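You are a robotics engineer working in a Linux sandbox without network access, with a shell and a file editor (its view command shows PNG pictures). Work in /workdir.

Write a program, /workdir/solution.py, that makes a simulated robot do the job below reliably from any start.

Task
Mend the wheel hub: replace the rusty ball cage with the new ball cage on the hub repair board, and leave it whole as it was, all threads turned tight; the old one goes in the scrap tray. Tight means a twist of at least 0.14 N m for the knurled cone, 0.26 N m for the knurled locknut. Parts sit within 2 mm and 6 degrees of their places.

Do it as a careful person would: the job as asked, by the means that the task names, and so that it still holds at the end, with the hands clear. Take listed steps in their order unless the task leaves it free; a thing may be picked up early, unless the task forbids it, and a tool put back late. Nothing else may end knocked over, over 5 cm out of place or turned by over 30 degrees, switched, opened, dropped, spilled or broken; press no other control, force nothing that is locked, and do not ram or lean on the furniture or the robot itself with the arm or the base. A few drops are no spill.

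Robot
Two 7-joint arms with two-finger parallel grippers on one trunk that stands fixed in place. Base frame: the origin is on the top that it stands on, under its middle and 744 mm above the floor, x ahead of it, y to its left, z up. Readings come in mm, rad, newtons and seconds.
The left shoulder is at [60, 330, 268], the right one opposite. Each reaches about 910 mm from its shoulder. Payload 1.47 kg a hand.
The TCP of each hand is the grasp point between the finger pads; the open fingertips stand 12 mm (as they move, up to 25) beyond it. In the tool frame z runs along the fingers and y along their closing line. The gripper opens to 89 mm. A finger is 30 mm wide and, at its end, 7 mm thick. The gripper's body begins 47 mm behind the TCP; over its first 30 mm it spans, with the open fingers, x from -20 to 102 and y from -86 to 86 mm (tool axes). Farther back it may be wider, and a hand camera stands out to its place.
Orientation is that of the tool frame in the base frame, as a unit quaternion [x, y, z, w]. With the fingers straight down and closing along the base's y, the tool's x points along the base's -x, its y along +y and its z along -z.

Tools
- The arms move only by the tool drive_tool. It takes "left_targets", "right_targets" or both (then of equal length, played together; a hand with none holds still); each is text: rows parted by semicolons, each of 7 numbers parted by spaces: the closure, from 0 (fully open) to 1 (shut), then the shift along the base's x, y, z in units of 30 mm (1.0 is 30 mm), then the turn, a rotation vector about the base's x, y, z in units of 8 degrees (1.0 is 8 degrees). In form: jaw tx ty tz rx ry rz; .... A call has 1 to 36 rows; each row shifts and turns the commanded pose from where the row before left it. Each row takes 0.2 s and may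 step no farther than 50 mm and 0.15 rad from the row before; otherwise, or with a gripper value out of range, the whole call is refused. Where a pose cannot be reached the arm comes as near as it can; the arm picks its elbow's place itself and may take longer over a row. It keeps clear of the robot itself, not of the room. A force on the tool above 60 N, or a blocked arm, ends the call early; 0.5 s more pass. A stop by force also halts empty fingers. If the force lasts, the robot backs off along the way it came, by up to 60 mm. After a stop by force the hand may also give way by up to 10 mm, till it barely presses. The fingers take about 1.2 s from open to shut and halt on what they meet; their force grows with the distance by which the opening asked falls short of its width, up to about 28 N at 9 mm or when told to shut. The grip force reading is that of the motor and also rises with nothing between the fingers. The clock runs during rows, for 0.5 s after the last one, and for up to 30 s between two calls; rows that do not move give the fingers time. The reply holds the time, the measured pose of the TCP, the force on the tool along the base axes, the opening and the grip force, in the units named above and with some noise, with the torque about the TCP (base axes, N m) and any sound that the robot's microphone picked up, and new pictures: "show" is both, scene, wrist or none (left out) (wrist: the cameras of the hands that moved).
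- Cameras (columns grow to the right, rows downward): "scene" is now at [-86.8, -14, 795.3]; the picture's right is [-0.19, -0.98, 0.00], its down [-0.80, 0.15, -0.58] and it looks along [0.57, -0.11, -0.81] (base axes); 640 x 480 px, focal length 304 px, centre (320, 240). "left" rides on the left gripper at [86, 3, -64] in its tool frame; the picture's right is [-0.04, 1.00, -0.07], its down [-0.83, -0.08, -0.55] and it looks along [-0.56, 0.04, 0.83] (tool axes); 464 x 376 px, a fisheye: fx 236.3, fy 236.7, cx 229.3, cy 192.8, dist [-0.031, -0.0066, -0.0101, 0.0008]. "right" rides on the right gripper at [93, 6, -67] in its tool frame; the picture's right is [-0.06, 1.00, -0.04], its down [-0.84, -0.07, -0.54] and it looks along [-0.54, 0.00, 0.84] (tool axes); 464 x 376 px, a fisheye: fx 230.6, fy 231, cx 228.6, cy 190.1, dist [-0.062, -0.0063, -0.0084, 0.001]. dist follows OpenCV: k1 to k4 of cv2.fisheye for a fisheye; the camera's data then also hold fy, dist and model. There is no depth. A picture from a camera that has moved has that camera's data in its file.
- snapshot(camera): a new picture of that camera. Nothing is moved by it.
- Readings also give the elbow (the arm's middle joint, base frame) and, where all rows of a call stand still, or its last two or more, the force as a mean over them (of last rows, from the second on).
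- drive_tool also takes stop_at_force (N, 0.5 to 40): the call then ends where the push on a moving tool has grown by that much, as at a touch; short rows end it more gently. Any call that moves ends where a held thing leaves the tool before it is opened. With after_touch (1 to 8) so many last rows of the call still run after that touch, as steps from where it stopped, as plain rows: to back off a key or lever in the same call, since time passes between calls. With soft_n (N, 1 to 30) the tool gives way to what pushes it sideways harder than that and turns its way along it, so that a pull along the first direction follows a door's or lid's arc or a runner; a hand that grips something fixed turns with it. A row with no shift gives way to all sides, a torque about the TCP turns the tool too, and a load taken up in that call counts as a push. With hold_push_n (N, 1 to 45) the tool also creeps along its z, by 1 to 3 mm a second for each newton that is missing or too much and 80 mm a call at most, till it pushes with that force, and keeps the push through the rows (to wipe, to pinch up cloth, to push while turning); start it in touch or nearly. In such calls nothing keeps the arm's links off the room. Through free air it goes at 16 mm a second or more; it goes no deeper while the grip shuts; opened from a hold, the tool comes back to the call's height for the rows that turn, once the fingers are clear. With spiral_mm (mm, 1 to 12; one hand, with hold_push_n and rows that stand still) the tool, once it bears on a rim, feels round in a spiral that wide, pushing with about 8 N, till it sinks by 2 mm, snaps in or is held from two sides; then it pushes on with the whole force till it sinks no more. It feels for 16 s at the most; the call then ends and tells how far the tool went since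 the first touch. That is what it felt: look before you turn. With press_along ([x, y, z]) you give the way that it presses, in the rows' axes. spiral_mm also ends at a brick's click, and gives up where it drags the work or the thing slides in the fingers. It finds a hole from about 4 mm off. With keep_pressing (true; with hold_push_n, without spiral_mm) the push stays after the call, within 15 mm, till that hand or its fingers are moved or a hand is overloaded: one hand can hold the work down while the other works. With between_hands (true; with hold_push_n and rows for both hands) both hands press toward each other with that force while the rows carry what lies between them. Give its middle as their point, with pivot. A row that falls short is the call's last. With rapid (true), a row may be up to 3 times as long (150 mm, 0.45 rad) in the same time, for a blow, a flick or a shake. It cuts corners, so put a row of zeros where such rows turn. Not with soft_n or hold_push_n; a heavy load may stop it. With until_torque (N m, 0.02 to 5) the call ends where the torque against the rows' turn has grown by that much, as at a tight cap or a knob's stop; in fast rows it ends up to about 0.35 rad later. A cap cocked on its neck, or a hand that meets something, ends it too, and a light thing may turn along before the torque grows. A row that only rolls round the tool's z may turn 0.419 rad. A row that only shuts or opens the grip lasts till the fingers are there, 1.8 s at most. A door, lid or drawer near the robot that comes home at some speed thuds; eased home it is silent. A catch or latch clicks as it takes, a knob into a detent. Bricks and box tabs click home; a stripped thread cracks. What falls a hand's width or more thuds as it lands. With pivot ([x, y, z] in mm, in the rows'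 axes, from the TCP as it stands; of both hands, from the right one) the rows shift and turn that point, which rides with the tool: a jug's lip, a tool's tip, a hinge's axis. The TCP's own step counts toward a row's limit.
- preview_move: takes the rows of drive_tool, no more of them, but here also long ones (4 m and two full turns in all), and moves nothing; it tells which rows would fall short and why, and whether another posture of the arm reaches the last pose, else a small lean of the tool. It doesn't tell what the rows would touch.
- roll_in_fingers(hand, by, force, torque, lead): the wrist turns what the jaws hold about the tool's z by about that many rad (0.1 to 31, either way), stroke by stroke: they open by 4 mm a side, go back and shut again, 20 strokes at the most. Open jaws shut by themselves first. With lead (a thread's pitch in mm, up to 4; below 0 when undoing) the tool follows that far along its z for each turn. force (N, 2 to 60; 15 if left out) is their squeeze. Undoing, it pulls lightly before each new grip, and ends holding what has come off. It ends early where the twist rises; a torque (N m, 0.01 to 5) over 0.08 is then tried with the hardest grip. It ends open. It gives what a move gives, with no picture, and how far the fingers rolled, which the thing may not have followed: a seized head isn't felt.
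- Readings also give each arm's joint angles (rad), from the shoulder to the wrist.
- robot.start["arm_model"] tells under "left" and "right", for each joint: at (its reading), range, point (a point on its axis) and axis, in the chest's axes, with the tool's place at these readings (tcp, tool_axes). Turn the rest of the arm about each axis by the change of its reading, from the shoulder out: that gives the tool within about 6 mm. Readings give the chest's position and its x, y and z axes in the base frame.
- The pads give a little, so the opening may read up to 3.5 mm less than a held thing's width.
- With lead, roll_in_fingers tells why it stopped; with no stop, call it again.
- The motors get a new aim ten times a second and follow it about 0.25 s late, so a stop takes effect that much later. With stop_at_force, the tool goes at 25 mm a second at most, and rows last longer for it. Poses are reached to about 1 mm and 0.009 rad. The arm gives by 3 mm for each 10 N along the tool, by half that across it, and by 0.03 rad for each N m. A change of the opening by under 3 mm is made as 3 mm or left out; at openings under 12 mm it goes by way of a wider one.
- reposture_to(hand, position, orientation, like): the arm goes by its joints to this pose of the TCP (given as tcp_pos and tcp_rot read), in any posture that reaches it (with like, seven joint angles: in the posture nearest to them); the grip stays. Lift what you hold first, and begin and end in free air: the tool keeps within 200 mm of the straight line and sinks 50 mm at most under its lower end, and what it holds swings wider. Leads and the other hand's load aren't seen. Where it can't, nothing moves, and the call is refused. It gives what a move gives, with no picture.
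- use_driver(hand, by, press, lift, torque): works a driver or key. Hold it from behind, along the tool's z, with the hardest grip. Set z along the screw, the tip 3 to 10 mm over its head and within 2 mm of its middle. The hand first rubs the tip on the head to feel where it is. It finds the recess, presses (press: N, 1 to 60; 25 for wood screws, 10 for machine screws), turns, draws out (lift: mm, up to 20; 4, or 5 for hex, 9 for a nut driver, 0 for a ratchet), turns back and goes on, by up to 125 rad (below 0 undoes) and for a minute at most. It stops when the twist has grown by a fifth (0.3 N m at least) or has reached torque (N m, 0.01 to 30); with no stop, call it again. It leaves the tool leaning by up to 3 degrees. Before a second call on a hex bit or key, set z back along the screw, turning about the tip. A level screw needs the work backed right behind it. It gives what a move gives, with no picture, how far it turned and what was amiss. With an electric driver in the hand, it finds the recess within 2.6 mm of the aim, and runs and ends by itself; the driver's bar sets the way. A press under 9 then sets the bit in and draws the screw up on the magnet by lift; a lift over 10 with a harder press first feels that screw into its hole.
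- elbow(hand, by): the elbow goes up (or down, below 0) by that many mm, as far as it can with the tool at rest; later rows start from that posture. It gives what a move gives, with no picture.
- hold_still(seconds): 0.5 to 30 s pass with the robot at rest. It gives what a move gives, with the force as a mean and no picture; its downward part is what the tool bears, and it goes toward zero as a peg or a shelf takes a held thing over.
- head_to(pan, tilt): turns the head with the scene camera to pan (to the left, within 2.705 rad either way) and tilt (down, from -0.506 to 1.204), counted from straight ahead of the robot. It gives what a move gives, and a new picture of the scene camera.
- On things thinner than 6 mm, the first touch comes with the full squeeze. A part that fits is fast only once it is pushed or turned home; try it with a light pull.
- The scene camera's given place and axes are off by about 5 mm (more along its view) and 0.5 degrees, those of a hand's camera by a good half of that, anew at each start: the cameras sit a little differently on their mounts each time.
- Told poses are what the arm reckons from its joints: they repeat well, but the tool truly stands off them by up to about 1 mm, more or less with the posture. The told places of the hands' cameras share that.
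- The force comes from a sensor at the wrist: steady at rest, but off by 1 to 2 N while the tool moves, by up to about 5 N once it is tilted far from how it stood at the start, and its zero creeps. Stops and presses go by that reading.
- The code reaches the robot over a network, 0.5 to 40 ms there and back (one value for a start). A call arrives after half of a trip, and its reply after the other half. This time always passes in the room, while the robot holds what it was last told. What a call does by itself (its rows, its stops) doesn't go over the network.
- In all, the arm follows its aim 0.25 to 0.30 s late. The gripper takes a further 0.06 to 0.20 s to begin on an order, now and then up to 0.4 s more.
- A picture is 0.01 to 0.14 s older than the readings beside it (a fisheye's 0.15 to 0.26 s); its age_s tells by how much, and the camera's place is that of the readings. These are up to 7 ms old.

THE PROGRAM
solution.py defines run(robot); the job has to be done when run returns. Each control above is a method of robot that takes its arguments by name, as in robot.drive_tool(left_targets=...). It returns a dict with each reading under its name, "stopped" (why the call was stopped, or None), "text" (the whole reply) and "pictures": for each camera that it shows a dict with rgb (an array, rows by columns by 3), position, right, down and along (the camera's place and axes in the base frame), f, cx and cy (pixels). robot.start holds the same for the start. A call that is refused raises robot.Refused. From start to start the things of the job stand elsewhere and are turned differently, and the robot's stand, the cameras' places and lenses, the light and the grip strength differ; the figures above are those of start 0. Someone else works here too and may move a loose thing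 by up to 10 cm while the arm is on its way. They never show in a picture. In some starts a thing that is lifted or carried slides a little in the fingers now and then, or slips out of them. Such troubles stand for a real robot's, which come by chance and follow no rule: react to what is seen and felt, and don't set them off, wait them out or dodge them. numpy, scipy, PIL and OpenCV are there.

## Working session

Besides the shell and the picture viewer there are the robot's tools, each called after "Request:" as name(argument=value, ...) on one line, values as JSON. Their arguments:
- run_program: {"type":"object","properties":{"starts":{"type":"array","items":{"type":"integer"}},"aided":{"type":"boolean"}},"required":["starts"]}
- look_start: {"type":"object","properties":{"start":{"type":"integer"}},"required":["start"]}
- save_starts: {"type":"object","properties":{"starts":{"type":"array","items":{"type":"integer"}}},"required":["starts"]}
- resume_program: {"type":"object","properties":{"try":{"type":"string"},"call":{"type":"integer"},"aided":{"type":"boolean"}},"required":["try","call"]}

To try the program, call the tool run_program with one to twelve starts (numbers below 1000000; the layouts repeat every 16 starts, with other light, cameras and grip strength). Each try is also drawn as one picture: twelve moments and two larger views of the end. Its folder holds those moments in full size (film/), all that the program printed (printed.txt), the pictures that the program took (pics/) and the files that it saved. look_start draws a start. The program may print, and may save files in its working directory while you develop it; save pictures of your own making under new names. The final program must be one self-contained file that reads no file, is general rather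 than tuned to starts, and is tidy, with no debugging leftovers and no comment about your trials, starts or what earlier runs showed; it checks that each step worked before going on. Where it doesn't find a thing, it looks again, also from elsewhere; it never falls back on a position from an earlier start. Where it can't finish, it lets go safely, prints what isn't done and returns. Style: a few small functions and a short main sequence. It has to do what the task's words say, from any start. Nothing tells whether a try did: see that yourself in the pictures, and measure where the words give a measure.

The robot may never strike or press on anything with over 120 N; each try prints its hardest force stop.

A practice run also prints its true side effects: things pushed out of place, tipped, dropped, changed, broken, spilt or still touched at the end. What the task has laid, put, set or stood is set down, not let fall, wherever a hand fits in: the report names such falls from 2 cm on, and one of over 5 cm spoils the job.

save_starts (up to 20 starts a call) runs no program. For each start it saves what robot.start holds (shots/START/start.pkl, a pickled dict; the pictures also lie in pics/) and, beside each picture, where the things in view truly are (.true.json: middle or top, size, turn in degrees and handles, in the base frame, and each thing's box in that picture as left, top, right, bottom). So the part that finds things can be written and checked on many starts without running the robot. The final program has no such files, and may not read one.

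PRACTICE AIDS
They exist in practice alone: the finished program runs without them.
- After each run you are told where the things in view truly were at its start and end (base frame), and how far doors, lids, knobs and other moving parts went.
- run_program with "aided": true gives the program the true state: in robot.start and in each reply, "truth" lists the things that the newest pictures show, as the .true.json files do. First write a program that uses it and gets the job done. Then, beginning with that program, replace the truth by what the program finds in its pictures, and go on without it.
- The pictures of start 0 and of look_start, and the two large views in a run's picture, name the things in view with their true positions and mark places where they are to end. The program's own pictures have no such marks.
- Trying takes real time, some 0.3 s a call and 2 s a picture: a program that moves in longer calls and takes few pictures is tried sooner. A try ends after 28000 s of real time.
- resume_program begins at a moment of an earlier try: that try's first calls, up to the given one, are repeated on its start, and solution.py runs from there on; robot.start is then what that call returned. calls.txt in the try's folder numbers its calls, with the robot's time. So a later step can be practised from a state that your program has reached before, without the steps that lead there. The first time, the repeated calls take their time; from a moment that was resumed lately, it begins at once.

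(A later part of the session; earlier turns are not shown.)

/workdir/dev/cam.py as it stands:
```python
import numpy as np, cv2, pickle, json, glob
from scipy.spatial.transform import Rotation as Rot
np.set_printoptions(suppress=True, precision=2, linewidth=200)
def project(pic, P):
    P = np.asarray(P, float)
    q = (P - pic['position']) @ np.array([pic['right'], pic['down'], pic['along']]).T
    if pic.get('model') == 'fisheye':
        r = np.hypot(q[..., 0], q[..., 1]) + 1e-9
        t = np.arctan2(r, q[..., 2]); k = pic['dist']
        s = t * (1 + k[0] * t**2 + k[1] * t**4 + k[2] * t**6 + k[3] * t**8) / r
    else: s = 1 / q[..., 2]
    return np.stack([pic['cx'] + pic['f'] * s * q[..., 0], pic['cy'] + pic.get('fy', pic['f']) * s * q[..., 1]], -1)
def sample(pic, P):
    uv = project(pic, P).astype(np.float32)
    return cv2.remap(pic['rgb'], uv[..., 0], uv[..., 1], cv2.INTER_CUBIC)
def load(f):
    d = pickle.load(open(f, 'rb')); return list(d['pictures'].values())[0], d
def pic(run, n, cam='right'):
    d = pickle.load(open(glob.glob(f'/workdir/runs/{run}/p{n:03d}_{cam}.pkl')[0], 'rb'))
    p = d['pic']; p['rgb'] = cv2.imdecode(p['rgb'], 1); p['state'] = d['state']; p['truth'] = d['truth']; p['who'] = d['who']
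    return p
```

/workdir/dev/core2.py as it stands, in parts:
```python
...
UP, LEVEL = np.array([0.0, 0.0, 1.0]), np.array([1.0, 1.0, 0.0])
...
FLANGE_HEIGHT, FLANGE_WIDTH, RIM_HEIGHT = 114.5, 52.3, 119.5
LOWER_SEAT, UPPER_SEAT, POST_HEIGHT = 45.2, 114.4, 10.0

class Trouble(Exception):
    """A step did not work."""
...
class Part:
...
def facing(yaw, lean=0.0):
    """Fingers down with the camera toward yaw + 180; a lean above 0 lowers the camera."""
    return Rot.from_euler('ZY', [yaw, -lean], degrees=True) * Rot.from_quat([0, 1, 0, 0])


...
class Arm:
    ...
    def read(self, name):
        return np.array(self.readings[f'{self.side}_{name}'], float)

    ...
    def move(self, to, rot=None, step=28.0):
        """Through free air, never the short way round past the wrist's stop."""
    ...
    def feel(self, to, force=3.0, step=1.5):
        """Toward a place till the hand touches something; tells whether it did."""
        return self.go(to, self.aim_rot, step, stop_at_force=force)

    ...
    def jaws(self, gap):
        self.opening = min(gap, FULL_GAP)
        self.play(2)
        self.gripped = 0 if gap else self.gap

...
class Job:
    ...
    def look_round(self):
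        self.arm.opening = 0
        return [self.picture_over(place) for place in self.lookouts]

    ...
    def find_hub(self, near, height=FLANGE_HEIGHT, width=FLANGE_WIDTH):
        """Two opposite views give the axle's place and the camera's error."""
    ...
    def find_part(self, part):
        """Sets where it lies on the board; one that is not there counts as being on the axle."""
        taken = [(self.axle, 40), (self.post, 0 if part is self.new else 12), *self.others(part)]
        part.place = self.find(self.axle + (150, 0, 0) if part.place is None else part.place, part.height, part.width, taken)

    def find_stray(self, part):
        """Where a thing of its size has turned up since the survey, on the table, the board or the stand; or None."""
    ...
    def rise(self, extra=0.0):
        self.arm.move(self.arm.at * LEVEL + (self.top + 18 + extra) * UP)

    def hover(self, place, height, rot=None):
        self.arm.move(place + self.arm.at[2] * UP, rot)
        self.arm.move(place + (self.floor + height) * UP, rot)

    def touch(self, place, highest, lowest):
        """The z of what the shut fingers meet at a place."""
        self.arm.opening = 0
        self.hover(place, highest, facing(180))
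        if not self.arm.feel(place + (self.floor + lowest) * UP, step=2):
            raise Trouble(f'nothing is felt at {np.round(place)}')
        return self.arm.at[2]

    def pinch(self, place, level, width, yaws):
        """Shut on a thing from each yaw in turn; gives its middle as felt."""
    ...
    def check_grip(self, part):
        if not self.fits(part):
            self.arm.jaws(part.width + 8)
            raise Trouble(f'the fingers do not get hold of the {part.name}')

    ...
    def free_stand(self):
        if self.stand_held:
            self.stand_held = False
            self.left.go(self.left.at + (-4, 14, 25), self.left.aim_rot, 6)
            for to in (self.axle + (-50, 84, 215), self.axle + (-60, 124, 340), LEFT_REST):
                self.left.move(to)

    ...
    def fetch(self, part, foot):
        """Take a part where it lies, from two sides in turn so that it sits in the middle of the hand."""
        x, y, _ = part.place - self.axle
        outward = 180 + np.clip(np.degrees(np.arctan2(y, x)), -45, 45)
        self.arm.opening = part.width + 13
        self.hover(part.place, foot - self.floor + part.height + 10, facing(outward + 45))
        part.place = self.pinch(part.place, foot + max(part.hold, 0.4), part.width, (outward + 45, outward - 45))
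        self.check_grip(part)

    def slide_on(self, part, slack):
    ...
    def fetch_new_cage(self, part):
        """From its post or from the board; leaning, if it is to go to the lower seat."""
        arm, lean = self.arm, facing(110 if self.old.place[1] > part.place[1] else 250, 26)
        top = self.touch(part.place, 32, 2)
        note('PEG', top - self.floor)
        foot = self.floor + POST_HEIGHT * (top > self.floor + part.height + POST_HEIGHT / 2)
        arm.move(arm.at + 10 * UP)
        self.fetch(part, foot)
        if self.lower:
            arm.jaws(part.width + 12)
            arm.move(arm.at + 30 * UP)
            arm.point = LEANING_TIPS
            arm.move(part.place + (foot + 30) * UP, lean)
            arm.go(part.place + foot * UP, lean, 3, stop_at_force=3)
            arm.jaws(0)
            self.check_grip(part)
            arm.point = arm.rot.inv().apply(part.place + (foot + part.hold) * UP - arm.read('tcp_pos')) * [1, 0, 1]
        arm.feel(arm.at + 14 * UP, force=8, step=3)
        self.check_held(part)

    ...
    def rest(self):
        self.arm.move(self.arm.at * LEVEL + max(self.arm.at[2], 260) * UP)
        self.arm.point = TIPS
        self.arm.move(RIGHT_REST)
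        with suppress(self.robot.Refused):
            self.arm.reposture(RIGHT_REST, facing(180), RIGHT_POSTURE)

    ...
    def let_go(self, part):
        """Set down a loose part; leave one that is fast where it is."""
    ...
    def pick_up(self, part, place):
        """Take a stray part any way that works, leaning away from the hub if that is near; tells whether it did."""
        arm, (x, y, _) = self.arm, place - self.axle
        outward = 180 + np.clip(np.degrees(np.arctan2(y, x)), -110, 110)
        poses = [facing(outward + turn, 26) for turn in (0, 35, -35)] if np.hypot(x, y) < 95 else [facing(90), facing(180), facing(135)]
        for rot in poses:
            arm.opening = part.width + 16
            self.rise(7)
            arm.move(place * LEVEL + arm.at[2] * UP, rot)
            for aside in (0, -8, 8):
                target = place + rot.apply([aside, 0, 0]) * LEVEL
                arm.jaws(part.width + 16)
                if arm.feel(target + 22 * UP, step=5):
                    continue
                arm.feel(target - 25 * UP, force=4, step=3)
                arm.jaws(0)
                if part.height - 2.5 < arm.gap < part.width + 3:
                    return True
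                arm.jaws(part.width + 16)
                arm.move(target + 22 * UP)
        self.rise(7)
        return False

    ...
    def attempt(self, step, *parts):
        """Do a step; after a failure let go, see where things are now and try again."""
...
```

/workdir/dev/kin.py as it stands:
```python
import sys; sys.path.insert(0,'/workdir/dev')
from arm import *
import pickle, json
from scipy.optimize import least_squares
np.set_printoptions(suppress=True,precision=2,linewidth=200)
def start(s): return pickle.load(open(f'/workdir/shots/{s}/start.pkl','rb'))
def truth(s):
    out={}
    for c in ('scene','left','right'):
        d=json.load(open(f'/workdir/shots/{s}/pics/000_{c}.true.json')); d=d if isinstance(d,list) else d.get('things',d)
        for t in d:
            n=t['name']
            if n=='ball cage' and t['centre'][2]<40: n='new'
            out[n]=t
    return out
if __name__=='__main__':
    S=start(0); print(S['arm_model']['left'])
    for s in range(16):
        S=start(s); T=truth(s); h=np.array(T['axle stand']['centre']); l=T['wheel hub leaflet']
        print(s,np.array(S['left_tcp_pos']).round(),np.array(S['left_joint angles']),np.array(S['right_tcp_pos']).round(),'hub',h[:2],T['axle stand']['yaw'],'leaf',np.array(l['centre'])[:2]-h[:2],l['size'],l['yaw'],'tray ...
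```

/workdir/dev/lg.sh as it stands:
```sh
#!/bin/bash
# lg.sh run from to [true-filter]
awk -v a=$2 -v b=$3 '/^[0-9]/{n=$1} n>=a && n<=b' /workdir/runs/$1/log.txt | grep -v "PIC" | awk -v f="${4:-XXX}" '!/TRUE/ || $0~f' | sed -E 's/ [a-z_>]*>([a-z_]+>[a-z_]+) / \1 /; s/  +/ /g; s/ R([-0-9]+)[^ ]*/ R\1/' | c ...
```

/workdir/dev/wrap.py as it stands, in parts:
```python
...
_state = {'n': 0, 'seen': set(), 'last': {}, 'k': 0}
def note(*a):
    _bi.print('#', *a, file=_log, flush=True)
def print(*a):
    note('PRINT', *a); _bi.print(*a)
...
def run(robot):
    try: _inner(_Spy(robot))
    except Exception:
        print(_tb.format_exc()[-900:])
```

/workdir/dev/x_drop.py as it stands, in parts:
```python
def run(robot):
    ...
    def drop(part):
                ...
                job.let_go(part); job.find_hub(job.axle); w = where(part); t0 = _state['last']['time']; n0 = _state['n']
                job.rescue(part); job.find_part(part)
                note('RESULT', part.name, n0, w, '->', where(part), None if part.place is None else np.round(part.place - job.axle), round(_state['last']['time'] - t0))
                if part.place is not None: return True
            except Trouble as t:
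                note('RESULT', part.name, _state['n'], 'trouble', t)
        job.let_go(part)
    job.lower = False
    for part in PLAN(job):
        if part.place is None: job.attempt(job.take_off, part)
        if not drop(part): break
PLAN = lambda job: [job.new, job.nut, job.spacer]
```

Request:
run_program(starts=[33,12,26,20], aided=true)

```text
start 33: the program ran to its end; ended at 77 s after 58 calls; force stops 0; side effects: none; picture: runs/019_start33/film.png
truly, at the start (base frame, mm): ball cage middle [508.0, -258.0, 22.0], turned 173.0 degrees; hub shell middle [320.0, -238.0, 86.0], turned -13.0 degrees; ball cage middle [320.0, -238.0, 119.0], turned -13.0 degrees; knurled cone middle [320.0, -238.0, 124.0], turned -13.0 degrees; knurled locknut middle [320.0, -238.0, 142.0], turned -13.0 degrees; overhaul scrap top [495.0, -128.0, 12.0], turned -177.0 degrees; wheel hub leaflet middle [319.0, 87.0, 126.0], turned 4.0 degrees; scrap tray middle [495.0, -128.0, 22.0], turned -177.0 degrees; axle stand middle [320.0, -238.0, 80.0], turned -13.0 degrees; hub repair board middle [369.0, -217.0, 20.0], turned 1.0 degrees
truly, at the end (base frame, mm): ball cage middle [508.0, -258.0, 22.0], turned 173.0 degrees; hub shell middle [320.0, -238.0, 86.0], turned -13.0 degrees; ball cage middle [320.0, -238.0, 119.0], turned -13.0 degrees; axle spacer middle [320.0, -238.0, 134.0], turned -13.0 degrees; knurled cone middle [320.0, -238.0, 124.0], turned -13.0 degrees; knurled locknut middle [320.0, -238.0, 142.0], turned -13.0 degrees; overhaul scrap top [495.0, -128.0, 12.0], turned -177.0 degrees; hub repair board middle [369.0, -217.0, 20.0], turned 1.0 degrees; scrap tray middle [495.0, -128.0, 22.0], turned -177.0 degrees; axle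 stand middle [320.0, -238.0, 80.0], turned -13.0 degrees; wheel hub leaflet middle [319.0, 87.0, 126.0], turned 4.0 degrees; folded blue t-shirt middle [751.0, -48.0, 47.0]; folded blue t-shirt middle [754.0, -54.0, 26.0]; folded blue t-shirt middle [755.0, -45.0, 7.0]
Traceback (most recent call last):
  File "solution.py", line 876, in run
    try: _inner(_Spy(robot))
         ~~~~~~^^^^^^^^^^^^^
  File "solution.py", line 828, in run
    if not drop(part): break
           ~~~~^^^^^^
  File "solution.py", line 810, in drop
    job.fetch_new_cage(part) if part is job.new else job.fetch(part, job.floor)
    ~~~~~~~~~~~~~~~~~~^^^^^^
  File "solution.py", line 617, in fetch_new_cage
    arm, lean = self.arm, facing(110 if self.old.place[1] > part.place[1] else 250, 26)
                                        ~~~~~~~~~~~~~~^^^
TypeError: 'NoneType' object is not subscriptable

start 12: the program ran to its end; ended at 75 s after 58 calls; force stops 0; side effects: none; picture: runs/019_start12/film.png
truly, at the start (base frame, mm): hub shell middle [290.0, -219.0, 85.0], turned -4.0 degrees; ball cage middle [531.0, -230.0, 20.0], turned 21.0 degrees; knurled cone middle [290.0, -219.0, 123.0], turned 74.0 degrees; knurled locknut middle [290.0, -219.0, 140.0], turned -4.0 degrees; rusty ball cage middle [290.0, -219.0, 117.0], turned -4.0 degrees; overhaul scrap top [437.0, -114.0, 11.0], turned -13.0 degrees; wheel hub leaflet middle [369.0, 74.0, 132.0], turned 3.0 degrees; axle stand middle [290.0, -219.0, 78.0], turned -4.0 degrees; hub repair board middle [385.0, -192.0, 19.0], turned 3.0 degrees; scrap tray middle [437.0, -114.0, 22.0], turned -13.0 degrees
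truly, at the end (base frame, mm): hub shell middle [290.0, -219.0, 85.0], turned -4.0 degrees; ball cage middle [531.0, -230.0, 20.0], turned 21.0 degrees; axle spacer middle [290.0, -219.0, 133.0], turned -4.0 degrees; knurled cone middle [290.0, -219.0, 123.0], turned 74.0 degrees; knurled locknut middle [290.0, -219.0, 140.0], turned -4.0 degrees; rusty ball cage middle [290.0, -219.0, 117.0], turned -4.0 degrees; overhaul scrap top [437.0, -114.0, 11.0], turned -13.0 degrees; hub repair board middle [385.0, -192.0, 19.0], turned 3.0 degrees; scrap tray middle [437.0, -114.0, 22.0], turned -13.0 degrees; axle stand middle [290.0, -219.0, 78.0], turned -4.0 degrees; wheel hub leaflet middle [369.0, 74.0, 132.0], turned 3.0 degrees; folded blue t-shirt middle [791.0, -30.0, 45.0]; folded blue t-shirt middle [791.0, -35.0, 24.0]; folded blue t-shirt middle [796.0, -28.0, 4.0]
Traceback (most recent call last):
  File "solution.py", line 876, in run
    try: _inner(_Spy(robot))
         ~~~~~~^^^^^^^^^^^^^
  File "solution.py", line 828, in run
    if not drop(part): break
           ~~~~^^^^^^
  File "solution.py", line 810, in drop
    job.fetch_new_cage(part) if part is job.new else job.fetch(part, job.floor)
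    ~~~~~~~~~~~~~~~~~~^^^^^^
  File "solution.py", line 617, in fetch_new_cage
    arm, lean = self.arm, facing(110 if self.old.place[1] > part.place[1] else 250, 26)
                                        ~~~~~~~~~~~~~~^^^
TypeError: 'NoneType' object is not subscriptable

start 26: the program ran to its end; ended at 82 s after 58 calls; force stops 0; side effects: none; picture: runs/019_start26/film.png
truly, at the start (base frame, mm): ball cage middle [565.0, -239.0, 15.0], turned -9.0 degrees; hub shell middle [332.0, -214.0, 80.0], turned -4.0 degrees; ball cage middle [332.0, -214.0, 112.0], turned -4.0 degrees; axle spacer middle [332.0, -214.0, 128.0], turned -4.0 degrees; knurled cone middle [332.0, -214.0, 117.0], turned -4.0 degrees; knurled locknut middle [332.0, -214.0, 136.0], turned 146.0 degrees; overhaul scrap top [555.0, -306.0, 6.0], turned -8.0 degrees; wheel hub leaflet middle [311.0, 60.0, 114.0], turned -3.0 degrees; scrap tray middle [555.0, -306.0, 15.0], turned -8.0 degrees; axle stand middle [332.0, -214.0, 73.0], turned -4.0 degrees; hub repair board middle [427.0, -195.0, 13.0], turned 0.0 degrees
truly, at the end (base frame, mm): ball cage middle [565.0, -239.0, 15.0], turned -9.0 degrees; hub shell middle [332.0, -214.0, 80.0], turned -4.0 degrees; ball cage middle [332.0, -214.0, 112.0], turned -4.0 degrees; axle spacer middle [332.0, -214.0, 128.0], turned -4.0 degrees; knurled cone middle [332.0, -214.0, 117.0], turned -4.0 degrees; knurled locknut middle [332.0, -214.0, 136.0], turned 146.0 degrees; overhaul scrap top [555.0, -306.0, 6.0], turned -8.0 degrees; scrap tray middle [555.0, -306.0, 15.0], turned -8.0 degrees; hub repair board middle [427.0, -195.0, 13.0], turned 0.0 degrees; axle stand middle [332.0, -214.0, 73.0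], turned -4.0 degrees; wheel hub leaflet middle [311.0, 60.0, 114.0], turned -3.0 degrees
Traceback (most recent call last):
  File "solution.py", line 876, in run
    try: _inner(_Spy(robot))
         ~~~~~~^^^^^^^^^^^^^
  File "solution.py", line 828, in run
    if not drop(part): break
           ~~~~^^^^^^
  File "solution.py", line 810, in drop
    job.fetch_new_cage(part) if part is job.new else job.fetch(part, job.floor)
    ~~~~~~~~~~~~~~~~~~^^^^^^
  File "solution.py", line 617, in fetch_new_cage
    arm, lean = self.arm, facing(110 if self.old.place[1] > part.place[1] else 250, 26)
                                        ~~~~~~~~~~~~~~^^^
TypeError: 'NoneType' object is not subscriptable

start 20: the program ran to its end; ended at 75 s after 58 calls; force stops 0; side effects: none; picture: runs/019_start20/film.png
truly, at the start (base frame, mm): hub shell middle [350.0, -197.0, 95.0], turned -7.0 degrees; ball cage middle [567.0, -210.0, 25.0], turned 4.0 degrees; axle spacer middle [350.0, -197.0, 147.0], turned -7.0 degrees; knurled cone middle [350.0, -197.0, 136.0], turned 116.0 degrees; knurled locknut middle [350.0, -197.0, 157.0], turned 80.0 degrees; rusty ball cage middle [350.0, -197.0, 130.0], turned -7.0 degrees; overhaul scrap top [496.0, -309.0, 15.0], turned 82.0 degrees; wheel hub leaflet middle [355.0, 154.0, 123.0], turned 3.0 degrees; scrap tray middle [496.0, -309.0, 24.0], turned 82.0 degrees; axle stand middle [350.0, -197.0, 87.0], turned -7.0 degrees; hub repair board middle [419.0, -177.0, 23.0], turned 5.0 degrees; folded blue t-shirt middle [804.0, 27.0, 48.0]
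truly, at the end (base frame, mm): hub shell middle [350.0, -197.0, 95.0], turned -7.0 degrees; ball cage middle [567.0, -210.0, 25.0], turned 4.0 degrees; axle spacer middle [350.0, -197.0, 147.0], turned -7.0 degrees; knurled cone middle [350.0, -197.0, 136.0], turned 116.0 degrees; knurled locknut middle [350.0, -197.0, 157.0], turned 80.0 degrees; rusty ball cage middle [350.0, -197.0, 130.0], turned -7.0 degrees; overhaul scrap top [496.0, -309.0, 15.0], turned 82.0 degrees; scrap tray middle [496.0, -309.0, 24.0], turned 82.0 degrees; hub repair board middle [419.0, -177.0, 23.0], turned 5.0 degrees; axle stand middle [350.0, -197.0, 87.0], turned -7.0 degrees; wheel hub leaflet middle [355.0, 154.0, 123.0], turned 3.0 degrees; folded blue t-shirt middle [804.0, 27.0, 48.0]; folded blue t-shirt middle [804.0, 21.0, 28.0]; folded blue t-shirt middle [809.0, 28.0, 8.0]
Traceback (most recent call last):
  File "solution.py", line 876, in run
    try: _inner(_Spy(robot))
         ~~~~~~^^^^^^^^^^^^^
  File "solution.py", line 828, in run
    if not drop(part): break
           ~~~~^^^^^^
  File "solution.py", line 810, in drop
    job.fetch_new_cage(part) if part is job.new else job.fetch(part, job.floor)
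    ~~~~~~~~~~~~~~~~~~^^^^^^
  File "solution.py", line 617, in fetch_new_cage
    arm, lean = self.arm, facing(110 if self.old.place[1] > part.place[1] else 250, 26)
                                        ~~~~~~~~~~~~~~^^^
TypeError: 'NoneType' object is not subscriptable
```

```bash
cd /workdir && sed -i 's/        job.fetch_new_cage(part) if part is job.new else job.fetch(part, job.floor)/        job.fetch(part, job.floor + 10 * (np.linalg.norm(part.place - job.post) < 8))/' dev/x_drop.py && sed -i 's/        print(_tb.format_exc()\[-900:\])/        note(_tb.format_exc()); print(_tb.format_exc()[-120:])/' dev/wrap.py && cat dev/core2.py dev/x_drop.py dev/wrap.py > solution.py; python -m pyflakes solution.py 2>/dev/null | head; cat > /tmp/t.py <<'E'
import sys,re,time; sys.path.insert(0,'dev')
from cam import *
import core2 as C
C.note=print
L=open('runs/019_start20/log.txt').read(); ns=[int(n) for n in re.findall(r'(\d+) PIC right \S*look_round',L)]
P=[pic('019_start20',n) for n in ns]
j=C.Job.__new__(C.Job); j.first_round=P; j.look_round=lambda:P; j.axle=np.array([350.,-197,0]); j.post=np.array([567.,-210,0]); j.floor=10; j.camera_error=np.zeros(3); j.parts=[]
t=time.time(); print(ns, j.find_stray(C.Part('n',24,8,0,0)), time.time()-t)
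E
python /tmp/t.py
```

```text
STRAY 0.0 0.0 [ 150. -497.    4.]
STRAY 0.0 0.0 [ 150. -497.   16.]
STRAY 0.0 0.0 [ 150. -497.   37.]
[36, 39, 42, 45, 48, 51] None 1.5642890930175781
```

Request:
run_program(starts=[33,12,26,20], aided=true)

```text
start 33: the program ran to its end; ended at 717 s after 478 calls; force stops 0; side effects: none; picture: runs/020_start33/film.png
truly, at the start (base frame, mm): ball cage middle [508.0, -258.0, 22.0], turned 173.0 degrees; hub shell middle [320.0, -238.0, 86.0], turned -13.0 degrees; ball cage middle [320.0, -238.0, 119.0], turned -13.0 degrees; knurled cone middle [320.0, -238.0, 124.0], turned -13.0 degrees; knurled locknut middle [320.0, -238.0, 142.0], turned -13.0 degrees; overhaul scrap top [495.0, -128.0, 12.0], turned -177.0 degrees; wheel hub leaflet middle [319.0, 87.0, 126.0], turned 4.0 degrees; scrap tray middle [495.0, -128.0, 22.0], turned -177.0 degrees; axle stand middle [320.0, -238.0, 80.0], turned -13.0 degrees; hub repair board middle [369.0, -217.0, 20.0], turned 1.0 degrees
truly, at the end (base frame, mm): ball cage middle [439.0, -275.0, 12.0], turned -134.0 degrees; hub shell middle [321.0, -239.0, 86.0], turned -14.0 degrees; ball cage middle [321.0, -239.0, 119.0], turned -14.0 degrees; axle spacer middle [472.0, -266.0, 12.0], turned -168.0 degrees; knurled cone middle [321.0, -239.0, 124.0], turned -13.0 degrees; knurled locknut middle [431.0, -212.0, 12.0], turned -71.0 degrees; overhaul scrap top [495.0, -129.0, 12.0], turned -177.0 degrees; hub repair board middle [369.0, -218.0, 20.0], turned 1.0 degrees; axle stand middle [321.0, -239.0, 80.0], turned -14.0 degrees; scrap tray middle [495.0, -129.0, 22.0], turned -177.0 degrees; wheel hub leaflet middle [319.0, 87.0, 126.0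], turned 4.0 degrees; folded blue t-shirt middle [751.0, -48.0, 47.0]; folded blue t-shirt middle [754.0, -54.0, 26.0]; folded blue t-shirt middle [755.0, -45.0, 7.0]

start 12: the program ran to its end; ended at 797 s after 536 calls; force stops 1, the hardest at 60 N; side effects: none; picture: runs/020_start12/film.png
truly, at the start (base frame, mm): hub shell middle [290.0, -219.0, 85.0], turned -4.0 degrees; ball cage middle [531.0, -230.0, 20.0], turned 21.0 degrees; knurled cone middle [290.0, -219.0, 123.0], turned 74.0 degrees; knurled locknut middle [290.0, -219.0, 140.0], turned -4.0 degrees; rusty ball cage middle [290.0, -219.0, 117.0], turned -4.0 degrees; overhaul scrap top [437.0, -114.0, 11.0], turned -13.0 degrees; wheel hub leaflet middle [369.0, 74.0, 132.0], turned 3.0 degrees; axle stand middle [290.0, -219.0, 78.0], turned -4.0 degrees; hub repair board middle [385.0, -192.0, 19.0], turned 3.0 degrees; scrap tray middle [437.0, -114.0, 22.0], turned -13.0 degrees
truly, at the end (base frame, mm): hub shell middle [289.0, -213.0, 85.0], turned 3.0 degrees; ball cage middle [423.0, -256.0, 10.0], turned -131.0 degrees; axle spacer middle [442.0, -222.0, 11.0], turned -147.0 degrees; knurled cone middle [289.0, -212.0, 127.0], turned 170.0 degrees; knurled locknut middle [400.0, -199.0, 11.0], turned -96.0 degrees; rusty ball cage middle [290.0, -213.0, 117.0], turned 4.0 degrees; overhaul scrap top [437.0, -114.0, 11.0], turned -13.0 degrees; hub repair board middle [385.0, -193.0, 19.0], turned 3.0 degrees; axle stand middle [289.0, -213.0, 78.0], turned 4.0 degrees; scrap tray middle [437.0, -114.0, 22.0], turned -13.0 degrees; wheel hub leaflet middle [369.0, 74.0, 132.0], turned 3.0 degrees

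start 26: the program ran to its end; ended at 94 s after 69 calls; force stops 0; side effects: overhaul scrap is still touched; picture: runs/020_start26/film.png
truly, at the start (base frame, mm): ball cage middle [565.0, -239.0, 15.0], turned -9.0 degrees; hub shell middle [332.0, -214.0, 80.0], turned -4.0 degrees; ball cage middle [332.0, -214.0, 112.0], turned -4.0 degrees; axle spacer middle [332.0, -214.0, 128.0], turned -4.0 degrees; knurled cone middle [332.0, -214.0, 117.0], turned -4.0 degrees; knurled locknut middle [332.0, -214.0, 136.0], turned 146.0 degrees; overhaul scrap top [555.0, -306.0, 6.0], turned -8.0 degrees; wheel hub leaflet middle [311.0, 60.0, 114.0], turned -3.0 degrees; scrap tray middle [555.0, -306.0, 15.0], turned -8.0 degrees; axle stand middle [332.0, -214.0, 73.0], turned -4.0 degrees; hub repair board middle [427.0, -195.0, 13.0], turned 0.0 degrees
truly, at the end (base frame, mm): ball cage middle [565.0, -238.0, 15.0], turned -8.0 degrees; hub shell middle [332.0, -214.0, 80.0], turned -4.0 degrees; knurled cone middle [332.0, -214.0, 117.0], turned -4.0 degrees; knurled locknut middle [332.0, -214.0, 136.0], turned 146.0 degrees; overhaul scrap top [513.0, -287.0, 6.0], turned -29.0 degrees; scrap tray middle [513.0, -287.0, 15.0], turned -29.0 degrees; hub repair board middle [427.0, -195.0, 13.0], turned 0.0 degrees; axle stand middle [332.0, -214.0, 73.0], turned -4.0 degrees; wheel hub leaflet middle [311.0, 60.0, 114.0], turned -3.0 degrees; folded blue t-shirt middle [825.0, 23.0, 20.0]; folded blue t-shirt middle [827.0, 28.0, 40.0]; folded blue t-shirt middle [832.0, 28.0, 0.0]
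uble(f'the fingers do not get hold of the {part.name}')
<run_path>.Trouble: the fingers do not get hold of the new cage

start 20: the program ran to its end; ended at 665 s after 442 calls; force stops 0; side effects: none; picture: runs/020_start20/film.png
truly, at the start (base frame, mm): hub shell middle [350.0, -197.0, 95.0], turned -7.0 degrees; ball cage middle [567.0, -210.0, 25.0], turned 4.0 degrees; axle spacer middle [350.0, -197.0, 147.0], turned -7.0 degrees; knurled cone middle [350.0, -197.0, 136.0], turned 116.0 degrees; knurled locknut middle [350.0, -197.0, 157.0], turned 80.0 degrees; rusty ball cage middle [350.0, -197.0, 130.0], turned -7.0 degrees; overhaul scrap top [496.0, -309.0, 15.0], turned 82.0 degrees; wheel hub leaflet middle [355.0, 154.0, 123.0], turned 3.0 degrees; scrap tray middle [496.0, -309.0, 24.0], turned 82.0 degrees; axle stand middle [350.0, -197.0, 87.0], turned -7.0 degrees; hub repair board middle [419.0, -177.0, 23.0], turned 5.0 degrees; folded blue t-shirt middle [804.0, 27.0, 48.0]
truly, at the end (base frame, mm): hub shell middle [350.0, -199.0, 95.0], turned -8.0 degrees; ball cage middle [461.0, -179.0, 14.0], turned 40.0 degrees; axle spacer middle [461.0, -125.0, 15.0], turned -58.0 degrees; knurled cone middle [350.0, -199.0, 136.0], turned 115.0 degrees; knurled locknut middle [488.0, -86.0, 15.0], turned 36.0 degrees; rusty ball cage middle [350.0, -199.0, 130.0], turned -8.0 degrees; overhaul scrap top [496.0, -310.0, 15.0], turned 82.0 degrees; hub repair board middle [419.0, -177.0, 23.0], turned 5.0 degrees; axle stand middle [350.0, -199.0, 87.0], turned -8.0 degrees; scrap tray middle [496.0, -310.0, 24.0], turned 82.0 degrees; wheel hub leaflet middle [355.0, 154.0, 123.0], turned 3.0 degrees; folded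 blue t-shirt middle [804.0, 27.0, 48.0]; folded blue t-shirt middle [804.0, 21.0, 28.0]
```

```bash
cd /workdir; for s in 33 12 20; do echo == $s; grep -E "^# (RESULT|STRAY|LIES)" runs/020_start$s/log.txt | sed -E 's/^# //; s/STRAY ([0-9.]+) ([0-9.]+) \[ *([-0-9]+)\S* +([-0-9]+).*/\1,\2(\3,\4)/; s/LIES/L/; s/  +/ /g' | tr '\n' ' ' | sed 's/RESULT/\n  RESULT/g'; echo; done; echo; grep -n "60 N\|above" runs/020_start12/log.txt | cut -c1-250; dev/lg.sh 020_start26 56 69 "tray" 130
```

```text
== 33
0.7,0.55(504,-200) 0.96,0.79(499,-200) 0.68,0.4(493,-202) L 270 24.4 L 180 24.4 
  RESULT new cage 82 [178. 38. 4.] tilt 0 -> [110. -30. 4.] tilt 0 [112. -30. 0.] 81 0.73,0.46(543,-328) 0.92,0.62(540,-325) 0.86,0.46(530,-318) L 270 22.4 L 180 22.4 
  RESULT locknut 271 [219. -84. 4.] tilt 180 -> [110. 28. 4.] tilt 180 [112. 27. 0.] 81 0.61,0.38(462,-280) 0.71,0.62(455,-278) 0.6,0.3(459,-274) 
  RESULT spacer 389 [132. -37. 4.] tilt 180 -> [151. -27. 4.] tilt 180 [152. -27. 0.] 133 
== 12
0.72,0.57(394,-202) 0.96,0.78(393,-202) 0.65,0.36(394,-202) L 270 24.4 L 180 24.4 
  RESULT new cage 82 [106. 18. 3.] tilt 180 -> [145. -31. 3.] tilt 180 [143. -31. 0.] 79 0.77,0.5(501,-308) 0.94,0.63(494,-304) 0.87,0.42(486,-297) L 270 22.4 L 180 22.4 
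  RESULT locknut 278 [207. -85. 4.] tilt 180 -> [110. 21. 4.] tilt 180 [109. 21. 0.] 81 0.62,0.44(357,-251) 0.91,0.78(355,-251) 0.65,0.4(358,-248) 
  RESULT spacer 436 trouble the spacer sticks 0.61,0.28(360,-246) 0.91,0.7(353,-244) 0.78,0.47(358,-241) L 270 7.6 0.6,0.4(452,-220) 0.89,0.81(443,-220) 0.77,0.3(275,-198) L 270 16.4 L 180 16.4 
  RESULT spacer 447 [ 65. -28. 8.] tilt 90 -> [151. -6. 4.] tilt 180 [150. -6. 0.] 130 
== 20
0.62,0.49(529,-221) 0.92,0.75(530,-219) 0.6,0.36(521,-216) L 270 26.0 L 180 26.0 
  RESULT new cage 82 [180. -21. 4.] tilt 0 -> [111. 18. 4.] tilt 0 [111. 17. 0.] 116 0.77,0.61(441,-139) 0.97,0.79(442,-141) 0.75,0.44(443,-144) L 270 23.9 L 180 23.9 
  RESULT locknut 271 [92. 59. 5.] tilt 0 -> [138. 113. 5.] tilt 0 [139. 112. 0.] 82 0.92,0.55(622,7) 0.83,0.44(615,2) 0.83,0.24(595,-10) L 270 18.1 L 180 18.1 
  RESULT spacer 389 [273. 208. -8.] tilt 0 -> [111. 74. 5.] tilt 0 [111. 73. 0.] 85 

579:423 632s drop>rescue>pick_up>jaws 367.4,-258.6,45 R154.1,-25.8,-0.1 F2.1,-0.2,3.4 T0.01 g0/22  row 2: the force on the tool passed its limit at 60 N (the readings are from after the stop); the commanded pose is now the measured one
56 78s picture_over>move 559,-303.2,191 R-89 F-0.4,-0.2,0.1 T-0.03 g0/21.1 
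57 79s picture_over>picture 558.6,-303.3,190.8 R-90 F-0.2,0.1,-0.2 T-0.02 g0/21.8 
# LOOK 24 0.99 [ 564.65 -239.22 0. ]
59 81s hover>move 563.7,-239.3,192.6 R-141 F0.3,0.2,0.6 T0 g36.8/0 
60 83s hover>move 564.7,-238.7,52.8 R-141 F-0.2,0.4,2.3 T0 g36.8/0.4 
 TRUE scrap tray 556 -306 15 yaw -8.0 tilt 0
61 84s pinch>jaws 564.3,-238.8,52.8 R-141 F-0.6,0.1,1 T0 g36.8/0.1 
62 85s pinch>roll 564.5,-238.8,52.9 R-141 F-0.5,0.1,0.2 T0 g36.8/0 
63 86s fetch>pinch 564.8,-238.6,52.8 R-141 F-0.6,0.6,1.9 T-0.01 g36.8/0.1 saf=4 row 3: TOUCH
 TRUE scrap tray 556 -305 15 yaw -8.0 tilt 0
64 87s pinch>jaws 564.3,-239,52.8 R-141 F0.3,-0.2,1.9 T0.01 g0/22.7 
 TRUE scrap tray 543 -290 15 yaw -8.0 tilt 0
65 89s pinch>jaws 564.3,-239,53 R-141 F0,0.2,0.9 T-0.01 g36.8/0 
 TRUE scrap tray 555 -305 15 yaw -8.0 tilt 0
66 90s pinch>roll 564.3,-240,52.9 R128 F0.5,-0.3,2.5 T0.04 g36.8/0.5 
 TRUE scrap tray 517 -284 15 yaw -29.0 tilt 0
67 91s fetch>pinch 564.4,-239.5,52.8 R129 F-0.7,0.1,2 T0 g37.2/0.1 saf=4 row 2: TOUCH
68 93s pinch>jaws 564.3,-239.6,52.7 R129 F0.2,0.2,0 T0.01 g0/21.5 
 TRUE scrap tray 525 -278 15 yaw -29.0 tilt 0
69 94s check_grip>jaws 564.3,-239.5,53 R129 F0.4,0.3,1.2 T0.01 g32/0 
 TRUE scrap tray 513 -287 15 yaw -29.0 tilt 0
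# Traceback (most recent call last):
 File "solution.py", line 876, in run
 try: _inner(_Spy(robot))
 ~~~~~~^^^^^^^^^^^^^
 File "solution.py", line 828, in run
 if not drop(part): break
 ~~~~^^^^^^
 File "solution.py", line 810, in drop
 job.fetch(part, job.floor + 10 * (np.linalg.norm(part.place - job.post) < 8))
 ~~~~~~~~~^^^^^^^^^^^^^^^^^^^^^^^^^^^^^^^^^^^^^^^^^^^^^^^^^^^^^^^^^^^^^^^^^^^^
 File "solution.py", line 491, in fetch
 self.check_grip(part)
 ~~~~~~~~~~~~~~~^^^^^^
 File "solution.py", line 370, in check_grip
 raise Trouble(f'the fingers do not get hold of the {part.name}')
<run_path>.Trouble: the fingers do not get hold of the new cage

# PRINT uble(f'the fingers do not get hold of the {part.name}')
<run_path>.Trouble: the fingers do not get hold of the new cage
```

```bash
cd /workdir && dev/lg.sh 020_start12 415 437 "spacer|stand|cone" 125; n=$(grep -m1 "fetch_new_cage" runs/018_start26/log.txt | cut -d' ' -f1); echo; dev/lg.sh 018_start26 $((n+5)) $((n+20)) "tray" 120; cd dev; python -c "
from kin import *
for s in range(16):
    T=truth(s); t=T['scrap tray']; R=Rot.from_euler('z',-t['yaw'],degrees=True)
    d=lambda p: np.linalg.norm(np.maximum(abs(R.apply(np.array(p)-t['centre'])[:2])-np.array(t['size'][:2])/2,0))
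    print(s,t['size'],round(d(T['new']['centre'])),round(d(T['axle stand']['centre'])),end='; ')
"
```

```text
415 614s picture_over>move 254.7,-204.6,195.8 R-90 F1,0,-0.2 T0.06 g0/22.2 
416 615s picture_over>picture 255,-204.5,196 R-89 F0.9,0.1,-0.3 T0.05 g0/22.7 
# STRAY 0.62 0.44 [ 357.36 -251.99 0.8 ]
# STRAY 0.91 0.78 [ 355.36 -251.99 12.8 ]
# STRAY 0.65 0.4 [ 358.36 -248.99 33.8 ]
418 618s rise>move 254.9,-204.5,196.9 R-89 F0.8,-0.2,-0.2 T0.04 g32.8/0.1 
419 622s pick_up>move 365,-257.2,196.4 R153 F0.5,-0.1,-0.2 T0.01 g32.8/0.1 
420 622s pick_up>jaws 364.5,-257.2,196.1 R154 F0.6,-0.1,-0.1 T0.01 g32.8/0.1 
421 628s pick_up>feel 364.6,-257,56 R154 F0.7,0,-0.1 T0.03 g32.8/0.1 saf=3.0 
422 630s pick_up>feel 364.8,-256.9,40.7 R154 F0.8,0,-0.2 T0.03 g32.8/0 saf=4 row 7: TOUCH
423 632s pick_up>jaws 367.4,-258.6,45 R154 F2.1,-0.2,3.4 T0.01 g0/22 row 2: the force on the tool passed its limit at 60 N (t
 TRUE axle spacer 354 -253 15 yaw -71.0 tilt 92
 TRUE knurled cone 291 -217 127 yaw 166.0 tilt 0
 TRUE axle stand 291 -217 78 yaw 0.0 tilt 0
424 633s pick_up>jaws 365.5,-258.8,43.5 R154 F0.7,-0.1,-0.3 T0.01 g32.8/0 
 TRUE axle spacer 354 -253 15 yaw -77.0 tilt 90
425 634s pick_up>move 362.7,-256.7,55.9 R154 F0.7,-0.2,-0.3 T0.01 g32.8/0.1 
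426 635s pick_up>jaws 362.8,-256.7,55.8 R154 F0.8,-0.2,-0.2 T0.01 g32.8/0.1 
427 636s pick_up>feel 358.3,-253.9,56.7 R154 F0.8,0,-0.3 T0.02 g32.8/0.1 saf=3.0 
428 638s pick_up>feel 359.2,-254,42.6 R154 F1,-0.2,0.5 T0.01 g32.8/0 saf=4 row 7: TOUCH
429 640s pick_up>jaws 361.9,-254,47.7 R154 F2.6,-1.6,12 T0 g0/22 
 TRUE axle spacer 354 -252 15 yaw -75.0 tilt 88
 TRUE knurled cone 292 -216 127 yaw 167.0 tilt 0
 TRUE axle stand 292 -216 78 yaw 1.0 tilt 0
430 642s pick_up>jaws 362,-254,47.2 R154 F0.8,-0.1,-0.1 T0.02 g32.8/0 
 TRUE axle spacer 354 -255 15 yaw -85.0 tilt 90
431 642s pick_up>move 358.5,-253.1,57.3 R153 F0.7,-0.1,-0.2 T0.01 g32.8/0.1 
432 643s pick_up>jaws 358.6,-253,57 R153 F0.8,-0.1,-0.3 T0.01 g32.8/0 
433 644s pick_up>feel 370.7,-260.1,56.8 R153 F0.6,-0.1,-0.3 T0.01 g32.8/0 saf=3.0 
434 647s pick_up>feel 371.3,-259.7,35.9 R153 F0.9,-0.1,0.4 T0.02 g32.8/0.1 saf=4 row 9: TOUCH
435 648s pick_up>jaws 371.4,-260.1,36.8 R153 F1,-0.7,2.5 T0.04 g16.4/27.9 
 TRUE axle spacer 355 -252 15 yaw -86.0 tilt 91
436 649s lift>feel 375.3,-260.2,42.8 R153 F1.3,-0.3,0.5 T0.01 g0/22.9 saf=8 row 3: TOUCH
 TRUE axle spacer 357 -252 15 yaw -87.0 tilt 91
# RESULT spacer 436 trouble the spacer sticks
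437 651s let_go>jaws 375.5,-260.3,43.3 R153 F1,0,1.6 T0.01 g8/0.1 
 TRUE axle spacer 358 -250 16 yaw -88.0 tilt 83

320 499s hover>move 564.6,-239.5,52.9 R-141 F0.2,0.9,0.3 T0 g36.8/0 
321 500s pinch>jaws 564.6,-239.6,52.8 R-141 F0.3,0.7,0.2 T0 g36.8/0.1 
322 501s pinch>roll 564.6,-239.5,52.8 R-141 F0.3,0.9,0.2 T0 g36.8/0 
323 502s fetch>pinch 564.7,-240,36.3 R-141 F0.3,0.7,0.5 T0 g36.8/0.1 saf=4 
 TRUE scrap tray 557 -310 15 yaw -8.0 tilt 0
324 504s pinch>jaws 564.7,-240,36.4 R-141 F0.1,0.4,0.4 T0 g24.4/27.7 
325 505s pinch>jaws 564.7,-239.9,36.4 R-141 F0.3,0.6,0.4 T0 g37.2/0 
326 507s pinch>roll 563.8,-240.4,36.7 R128 F-0.2,0.5,0.3 T0 g37.2/0 
 TRUE scrap tray 554 -314 15 yaw -6.0 tilt 0
327 508s fetch>pinch 563.8,-240,36.6 R128 F-0.4,0.7,0.1 T-0.01 g37.2/0 saf=4 
328 509s pinch>jaws 564.2,-239.5,36.7 R128 F0.3,0.6,0.4 T0 g24.4/27.9 
329 510s fetch_new_cage>jaws 564.2,-239.5,36.7 R128 F-0.2,0.6,0 T0 g36/0.1 
330 511s fetch_new_cage>move 564.5,-239,67.4 R128 F0.1,0.6,0.2 T-0.01 g36/0.3 
331 515s fetch_new_cage>move 568.7,-228.8,59.2 R-109 F-0.2,0.5,0.5 T0.04 g36/0.1 
332 518s bring>fetch_new_cage 568.6,-228.9,30.5 R-109 F0.4,0.6,1 T0 g36.4/0.1 saf=3 row 10: TOUCH
333 519s fetch_new_cage>jaws 569,-228.8,31 R-109 F-0.2,1.2,2.3 T0.02 g24/27.6 
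334 521s fetch_new_cage>feel 569.4,-229.7,45.3 R-109 F0.1,0.3,0.3 T0.01 g24/28.1 saf=8 
335 523s rise>move 568.3,-229.7,186.8 R-109 F-0.1,0.3,-0.4 T0.02 g24/27.9 
0 [111.0, 84.0, 26.0] 104 168; 1 [103.0, 80.0, 26.0] 91 143; 2 [108.0, 86.0, 26.0] 31 175; 3 [113.0, 88.0, 28.0] 73 164; 4 [116.0, 79.0, 27.0] 52 125; 5 [109.0, 85.0, 26.0] 65 95; 6 [102.0, 81.0, 29.0] 82 141; 7 [106.0, 83.0, 30.0] 38 163; 8 [114.0, 79.0, 30.0] 43 134; 9 [113.0, 87.0, 27.0] 42 157; Traceback (most recent call last):
  File "<string>", line 4, in <module>
    T=truth(s); t=T['scrap tray']; R=Rot.from_euler('z',-t['yaw'],degrees=True)
                  ~^^^^^^^^^^^^^^
KeyError: 'scrap tray'
```

```bash
cd /workdir && grep -B40 -m1 "TRUE knurled cone [-0-9 ]* 12[5-7] " runs/020_start12/log.txt | grep -E "^[0-9]|cone" | tail -12 | cut -c1-140; cat > /tmp/v3.py <<'E'
import sys,re,glob; sys.path.insert(0,'dev')
from cam import *
ims=[]
for r in ('020_start12','020_start33'):
    L=open(f'runs/{r}/log.txt').read(); row=[]
    ns=[int(n) for n in re.findall(r'(\d+) PIC right',L) if 100<int(n)<330]
    c=[]
    for n in ns:
        p=pic(r,n); t=[t for t in p['truth'] if t['name']=='ball cage' and t['centre'][2]<40]
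        if t: c.append((np.linalg.norm(np.array(t[0]['centre'])-p['position']),n,p,t[0]))
    c.sort(key=lambda a:a[0])
    for d,n,p,t in c[:1]+c[4:14:2]:
        u,v=project(p,t['centre']).round().astype(int); row.append(cv2.resize(np.pad(p['rgb'],((18,18),(18,18),(0,0)))[v:v+36,u:u+36],None,fx=5,fy=5,interpolation=cv2.INTER_CUBIC))
    print(r,t['tilt']); ims.append(np.hstack(row))
cv2.imwrite('/tmp/m.png',np.vstack(ims)[...,::-1])
E
python /tmp/v3.py
```

```text
185 268s take_off>unscrew>jaws 290.5,-220.1,161.5 R-75.3,-0.3,0.4 F0.3,-0.4,-0.2 T0.01 g30/0  
186 268s take_off>unscrew>grip_level>stack_top>move 290.2,-219.2,182.2 R-74.9,0.3,-0 F0.5,-0.3,-0.3 T0 g30/0.1  
187 270s take_off>unscrew>grip_level>stack_top>jaws 290.2,-219.2,182.3 R-74.9,0.3,-0 F0.4,-0.3,-0.1 T0.01 g12.4/0.1  
188 271s take_off>unscrew>grip_level>stack_top>feel 290.5,-219.1,176.6 R-74.9,0.3,-0.2 F0.2,-0.2,-0.2 T0.02 g12/0.1 saf=3.0 
189 272s take_off>unscrew>grip_level>stack_top>feel 290.9,-219.4,171 R-74.9,0.3,-0 F0.6,-0.3,0.3 T0.01 g12/0 saf=3.0 row 6: TOUCH
190 273s take_off>unscrew>grip_level>stack_top>move 290.7,-219.4,173.3 R-74.9,0.3,-0 F0.2,-0.2,-0.1 T0.01 g12.4/0  
191 274s take_off>unscrew>grip>jaws 290.7,-219.3,173.4 R-74.8,0.3,-0.1 F0.2,-0.2,-0.1 T0 g30/0.1  
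192 277s take_off>unscrew>grip>roll 290.6,-219,173.3 R14.6,-0.1,-0.1 F0.4,-0.4,0 T0.01 g30.4/0  
193 279s take_off>unscrew>grip 290.6,-219.3,161.2 R14.9,0,0 F0.2,-0.2,-0.1 T0.01 g30/0.2 saf=6 
194 280s take_off>unscrew>grip>jaws 290.7,-220,161.2 R14.8,0,-0.2 F1.2,-2.8,0.1 T0 g22.4/27.5  
195 284s take_off>unscrew>roll 290.8,-220.1,161.9 R-75.5,-0.3,-0 F-0.1,-3.7,-0.7 T-0.06 g22.4/27.8 until_torque=0.1 
    TRUE knurled cone 291 -220 125 yaw 161.0 tilt 0
020_start12 180
020_start33 0
```

View /tmp/m.png

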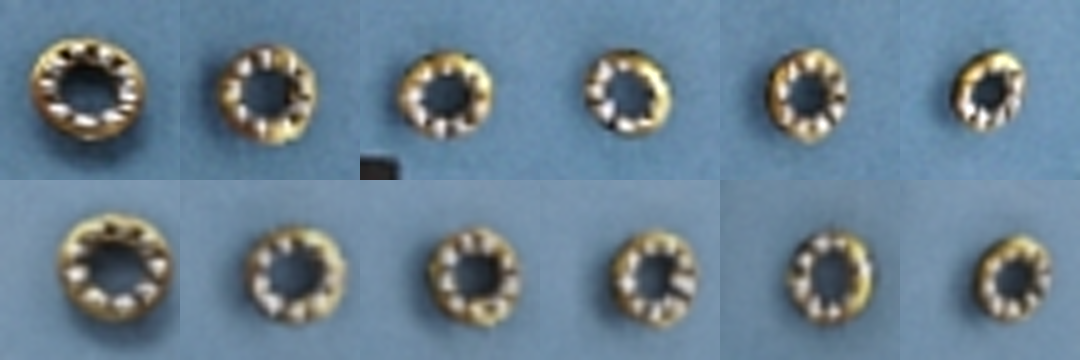

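```bash
cd /workdir && python - <<'E'
s=open('dev/core2.py').read()
def rep(a,b,n=1):
    global s
    assert s.count(a)==n,(a,s.count(a))
    s=s.replace(a,b)
rep("""        x, y, _ = part.place - self.axle
        outward = 180 + np.clip(np.degrees(np.arctan2(y, x)), -45, 45)
        self.arm.opening = part.width + 13
        self.hover(part.place, foot - self.floor + part.height + 10, facing(outward + 45))
        part.place = self.pinch(part.place, foot + max(part.hold, 0.4), part.width, (outward + 45, outward - 45))
        self.check_grip(part)
""","""        arm, level = self.arm, foot + max(part.hold, 0.4)
        arm.opening = part.width + 13
        for yaws in self.outward(part.place, 45) + np.array([(45, -45), (-45, 45), (0, 90), (90, 0)]):
            self.hover(part.place, max(part.height + 10, TRAY_HEIGHT + 8), facing(yaws[0]))
            arm.feel(part.place + level * UP, force=4, step=5)
            if arm.at[2] < level + 4:
                part.place = self.pinch(part.place, level, part.width, yaws)
                return self.check_grip(part)
        raise Trouble(f'there is no room for the fingers round the {part.name}')
""")
rep("""    def hover(self,""",'''    def outward(self, place, limit):
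        """The yaw, within a limit of 180, that turns the camera away from the hub."""
        x, y, _ = place - self.axle
        return 180 + np.clip(np.degrees(np.arctan2(y, x)), -limit, limit)

    def hover(self,''')
rep("""        arm, (x, y, _) = self.arm, place - self.axle
        outward = 180 + np.clip(np.degrees(np.arctan2(y, x)), -110, 110)
        poses = [facing(outward + turn, 26) for turn in (0, 35, -35)] if np.hypot(x, y) < 95 else [facing(90), facing(180), facing(135)]
        for rot in poses:
""","""        arm, near = self.arm, np.linalg.norm((place - self.axle) * LEVEL) < 95
        for turn, yaw in ((0, 90), (35, 180), (-35, 135)):
            rot = facing(self.outward(place, 110) + turn, 26) if near else facing(yaw)
""")
rep("LOWER_SEAT, UPPER_SEAT, POST_HEIGHT = 45.2, 114.4, 10.0","LOWER_SEAT, UPPER_SEAT, POST_HEIGHT, TRAY_HEIGHT = 45.2, 114.4, 10.0, 30.0")
rep("        arm.move(arm.at + 10 * UP)\n        self.fetch","        self.hover(part.place, TRAY_HEIGHT + 8)\n        self.fetch")
rep("self.touch(part.place, 32, 2)","self.touch(part.place, TRAY_HEIGHT + 8, 2)")
rep("for aside in (0, -8, 8):","for aside in (0, 8, -8):")
open('dev/core2.py','w').write(s)
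s=open('dev/x_drop.py').read()
s=s[:s.index("    for part in PLAN(job):")]+'''    for part in (job.nut, job.spacer, job.cone): job.attempt(job.take_off, part)
    if rng.uniform() < 0.36:
        job.free_stand(); job.attempt(job.take_off, job.shell)
        part, arm = job.shell, job.arm
        job.rest(); job.rise(); job.find_part(part); job.fetch(part, job.floor); job.rise(62)
        u = rng.uniform(0, 0.7)
        arm.move(part.place * (1 - u) + job.axle * u + arm.at[2] * UP, facing(180, rng.uniform(-8, 8)))
        arm.jaws(part.width + 3); job.let_go(part)
        for p in job.look_round():
            pass
        note('RESULT shell', u, [(t['name'], np.round(t['centre'] - job.axle - job.floor * UP), t.get('tilt')) for t in _state['truth'] if 'cage' in t['name'] or 'shell' in t['name']])
        job.find_hub(job.axle, LOWER_SEAT, job.old.width)
        return
    for part in (job.nut, job.cone, job.cone):
        if not drop(part): return
    for part in (job.cone, job.spacer, job.nut): job.attempt(job.put_on, part)
    job.let_go(None)
'''
open('dev/x_drop2.py','w').write(s)
E
cat dev/core2.py dev/x_drop2.py dev/wrap.py > solution.py; python -c "import solution"; rm -f log.txt
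```

```text
(no output)
```

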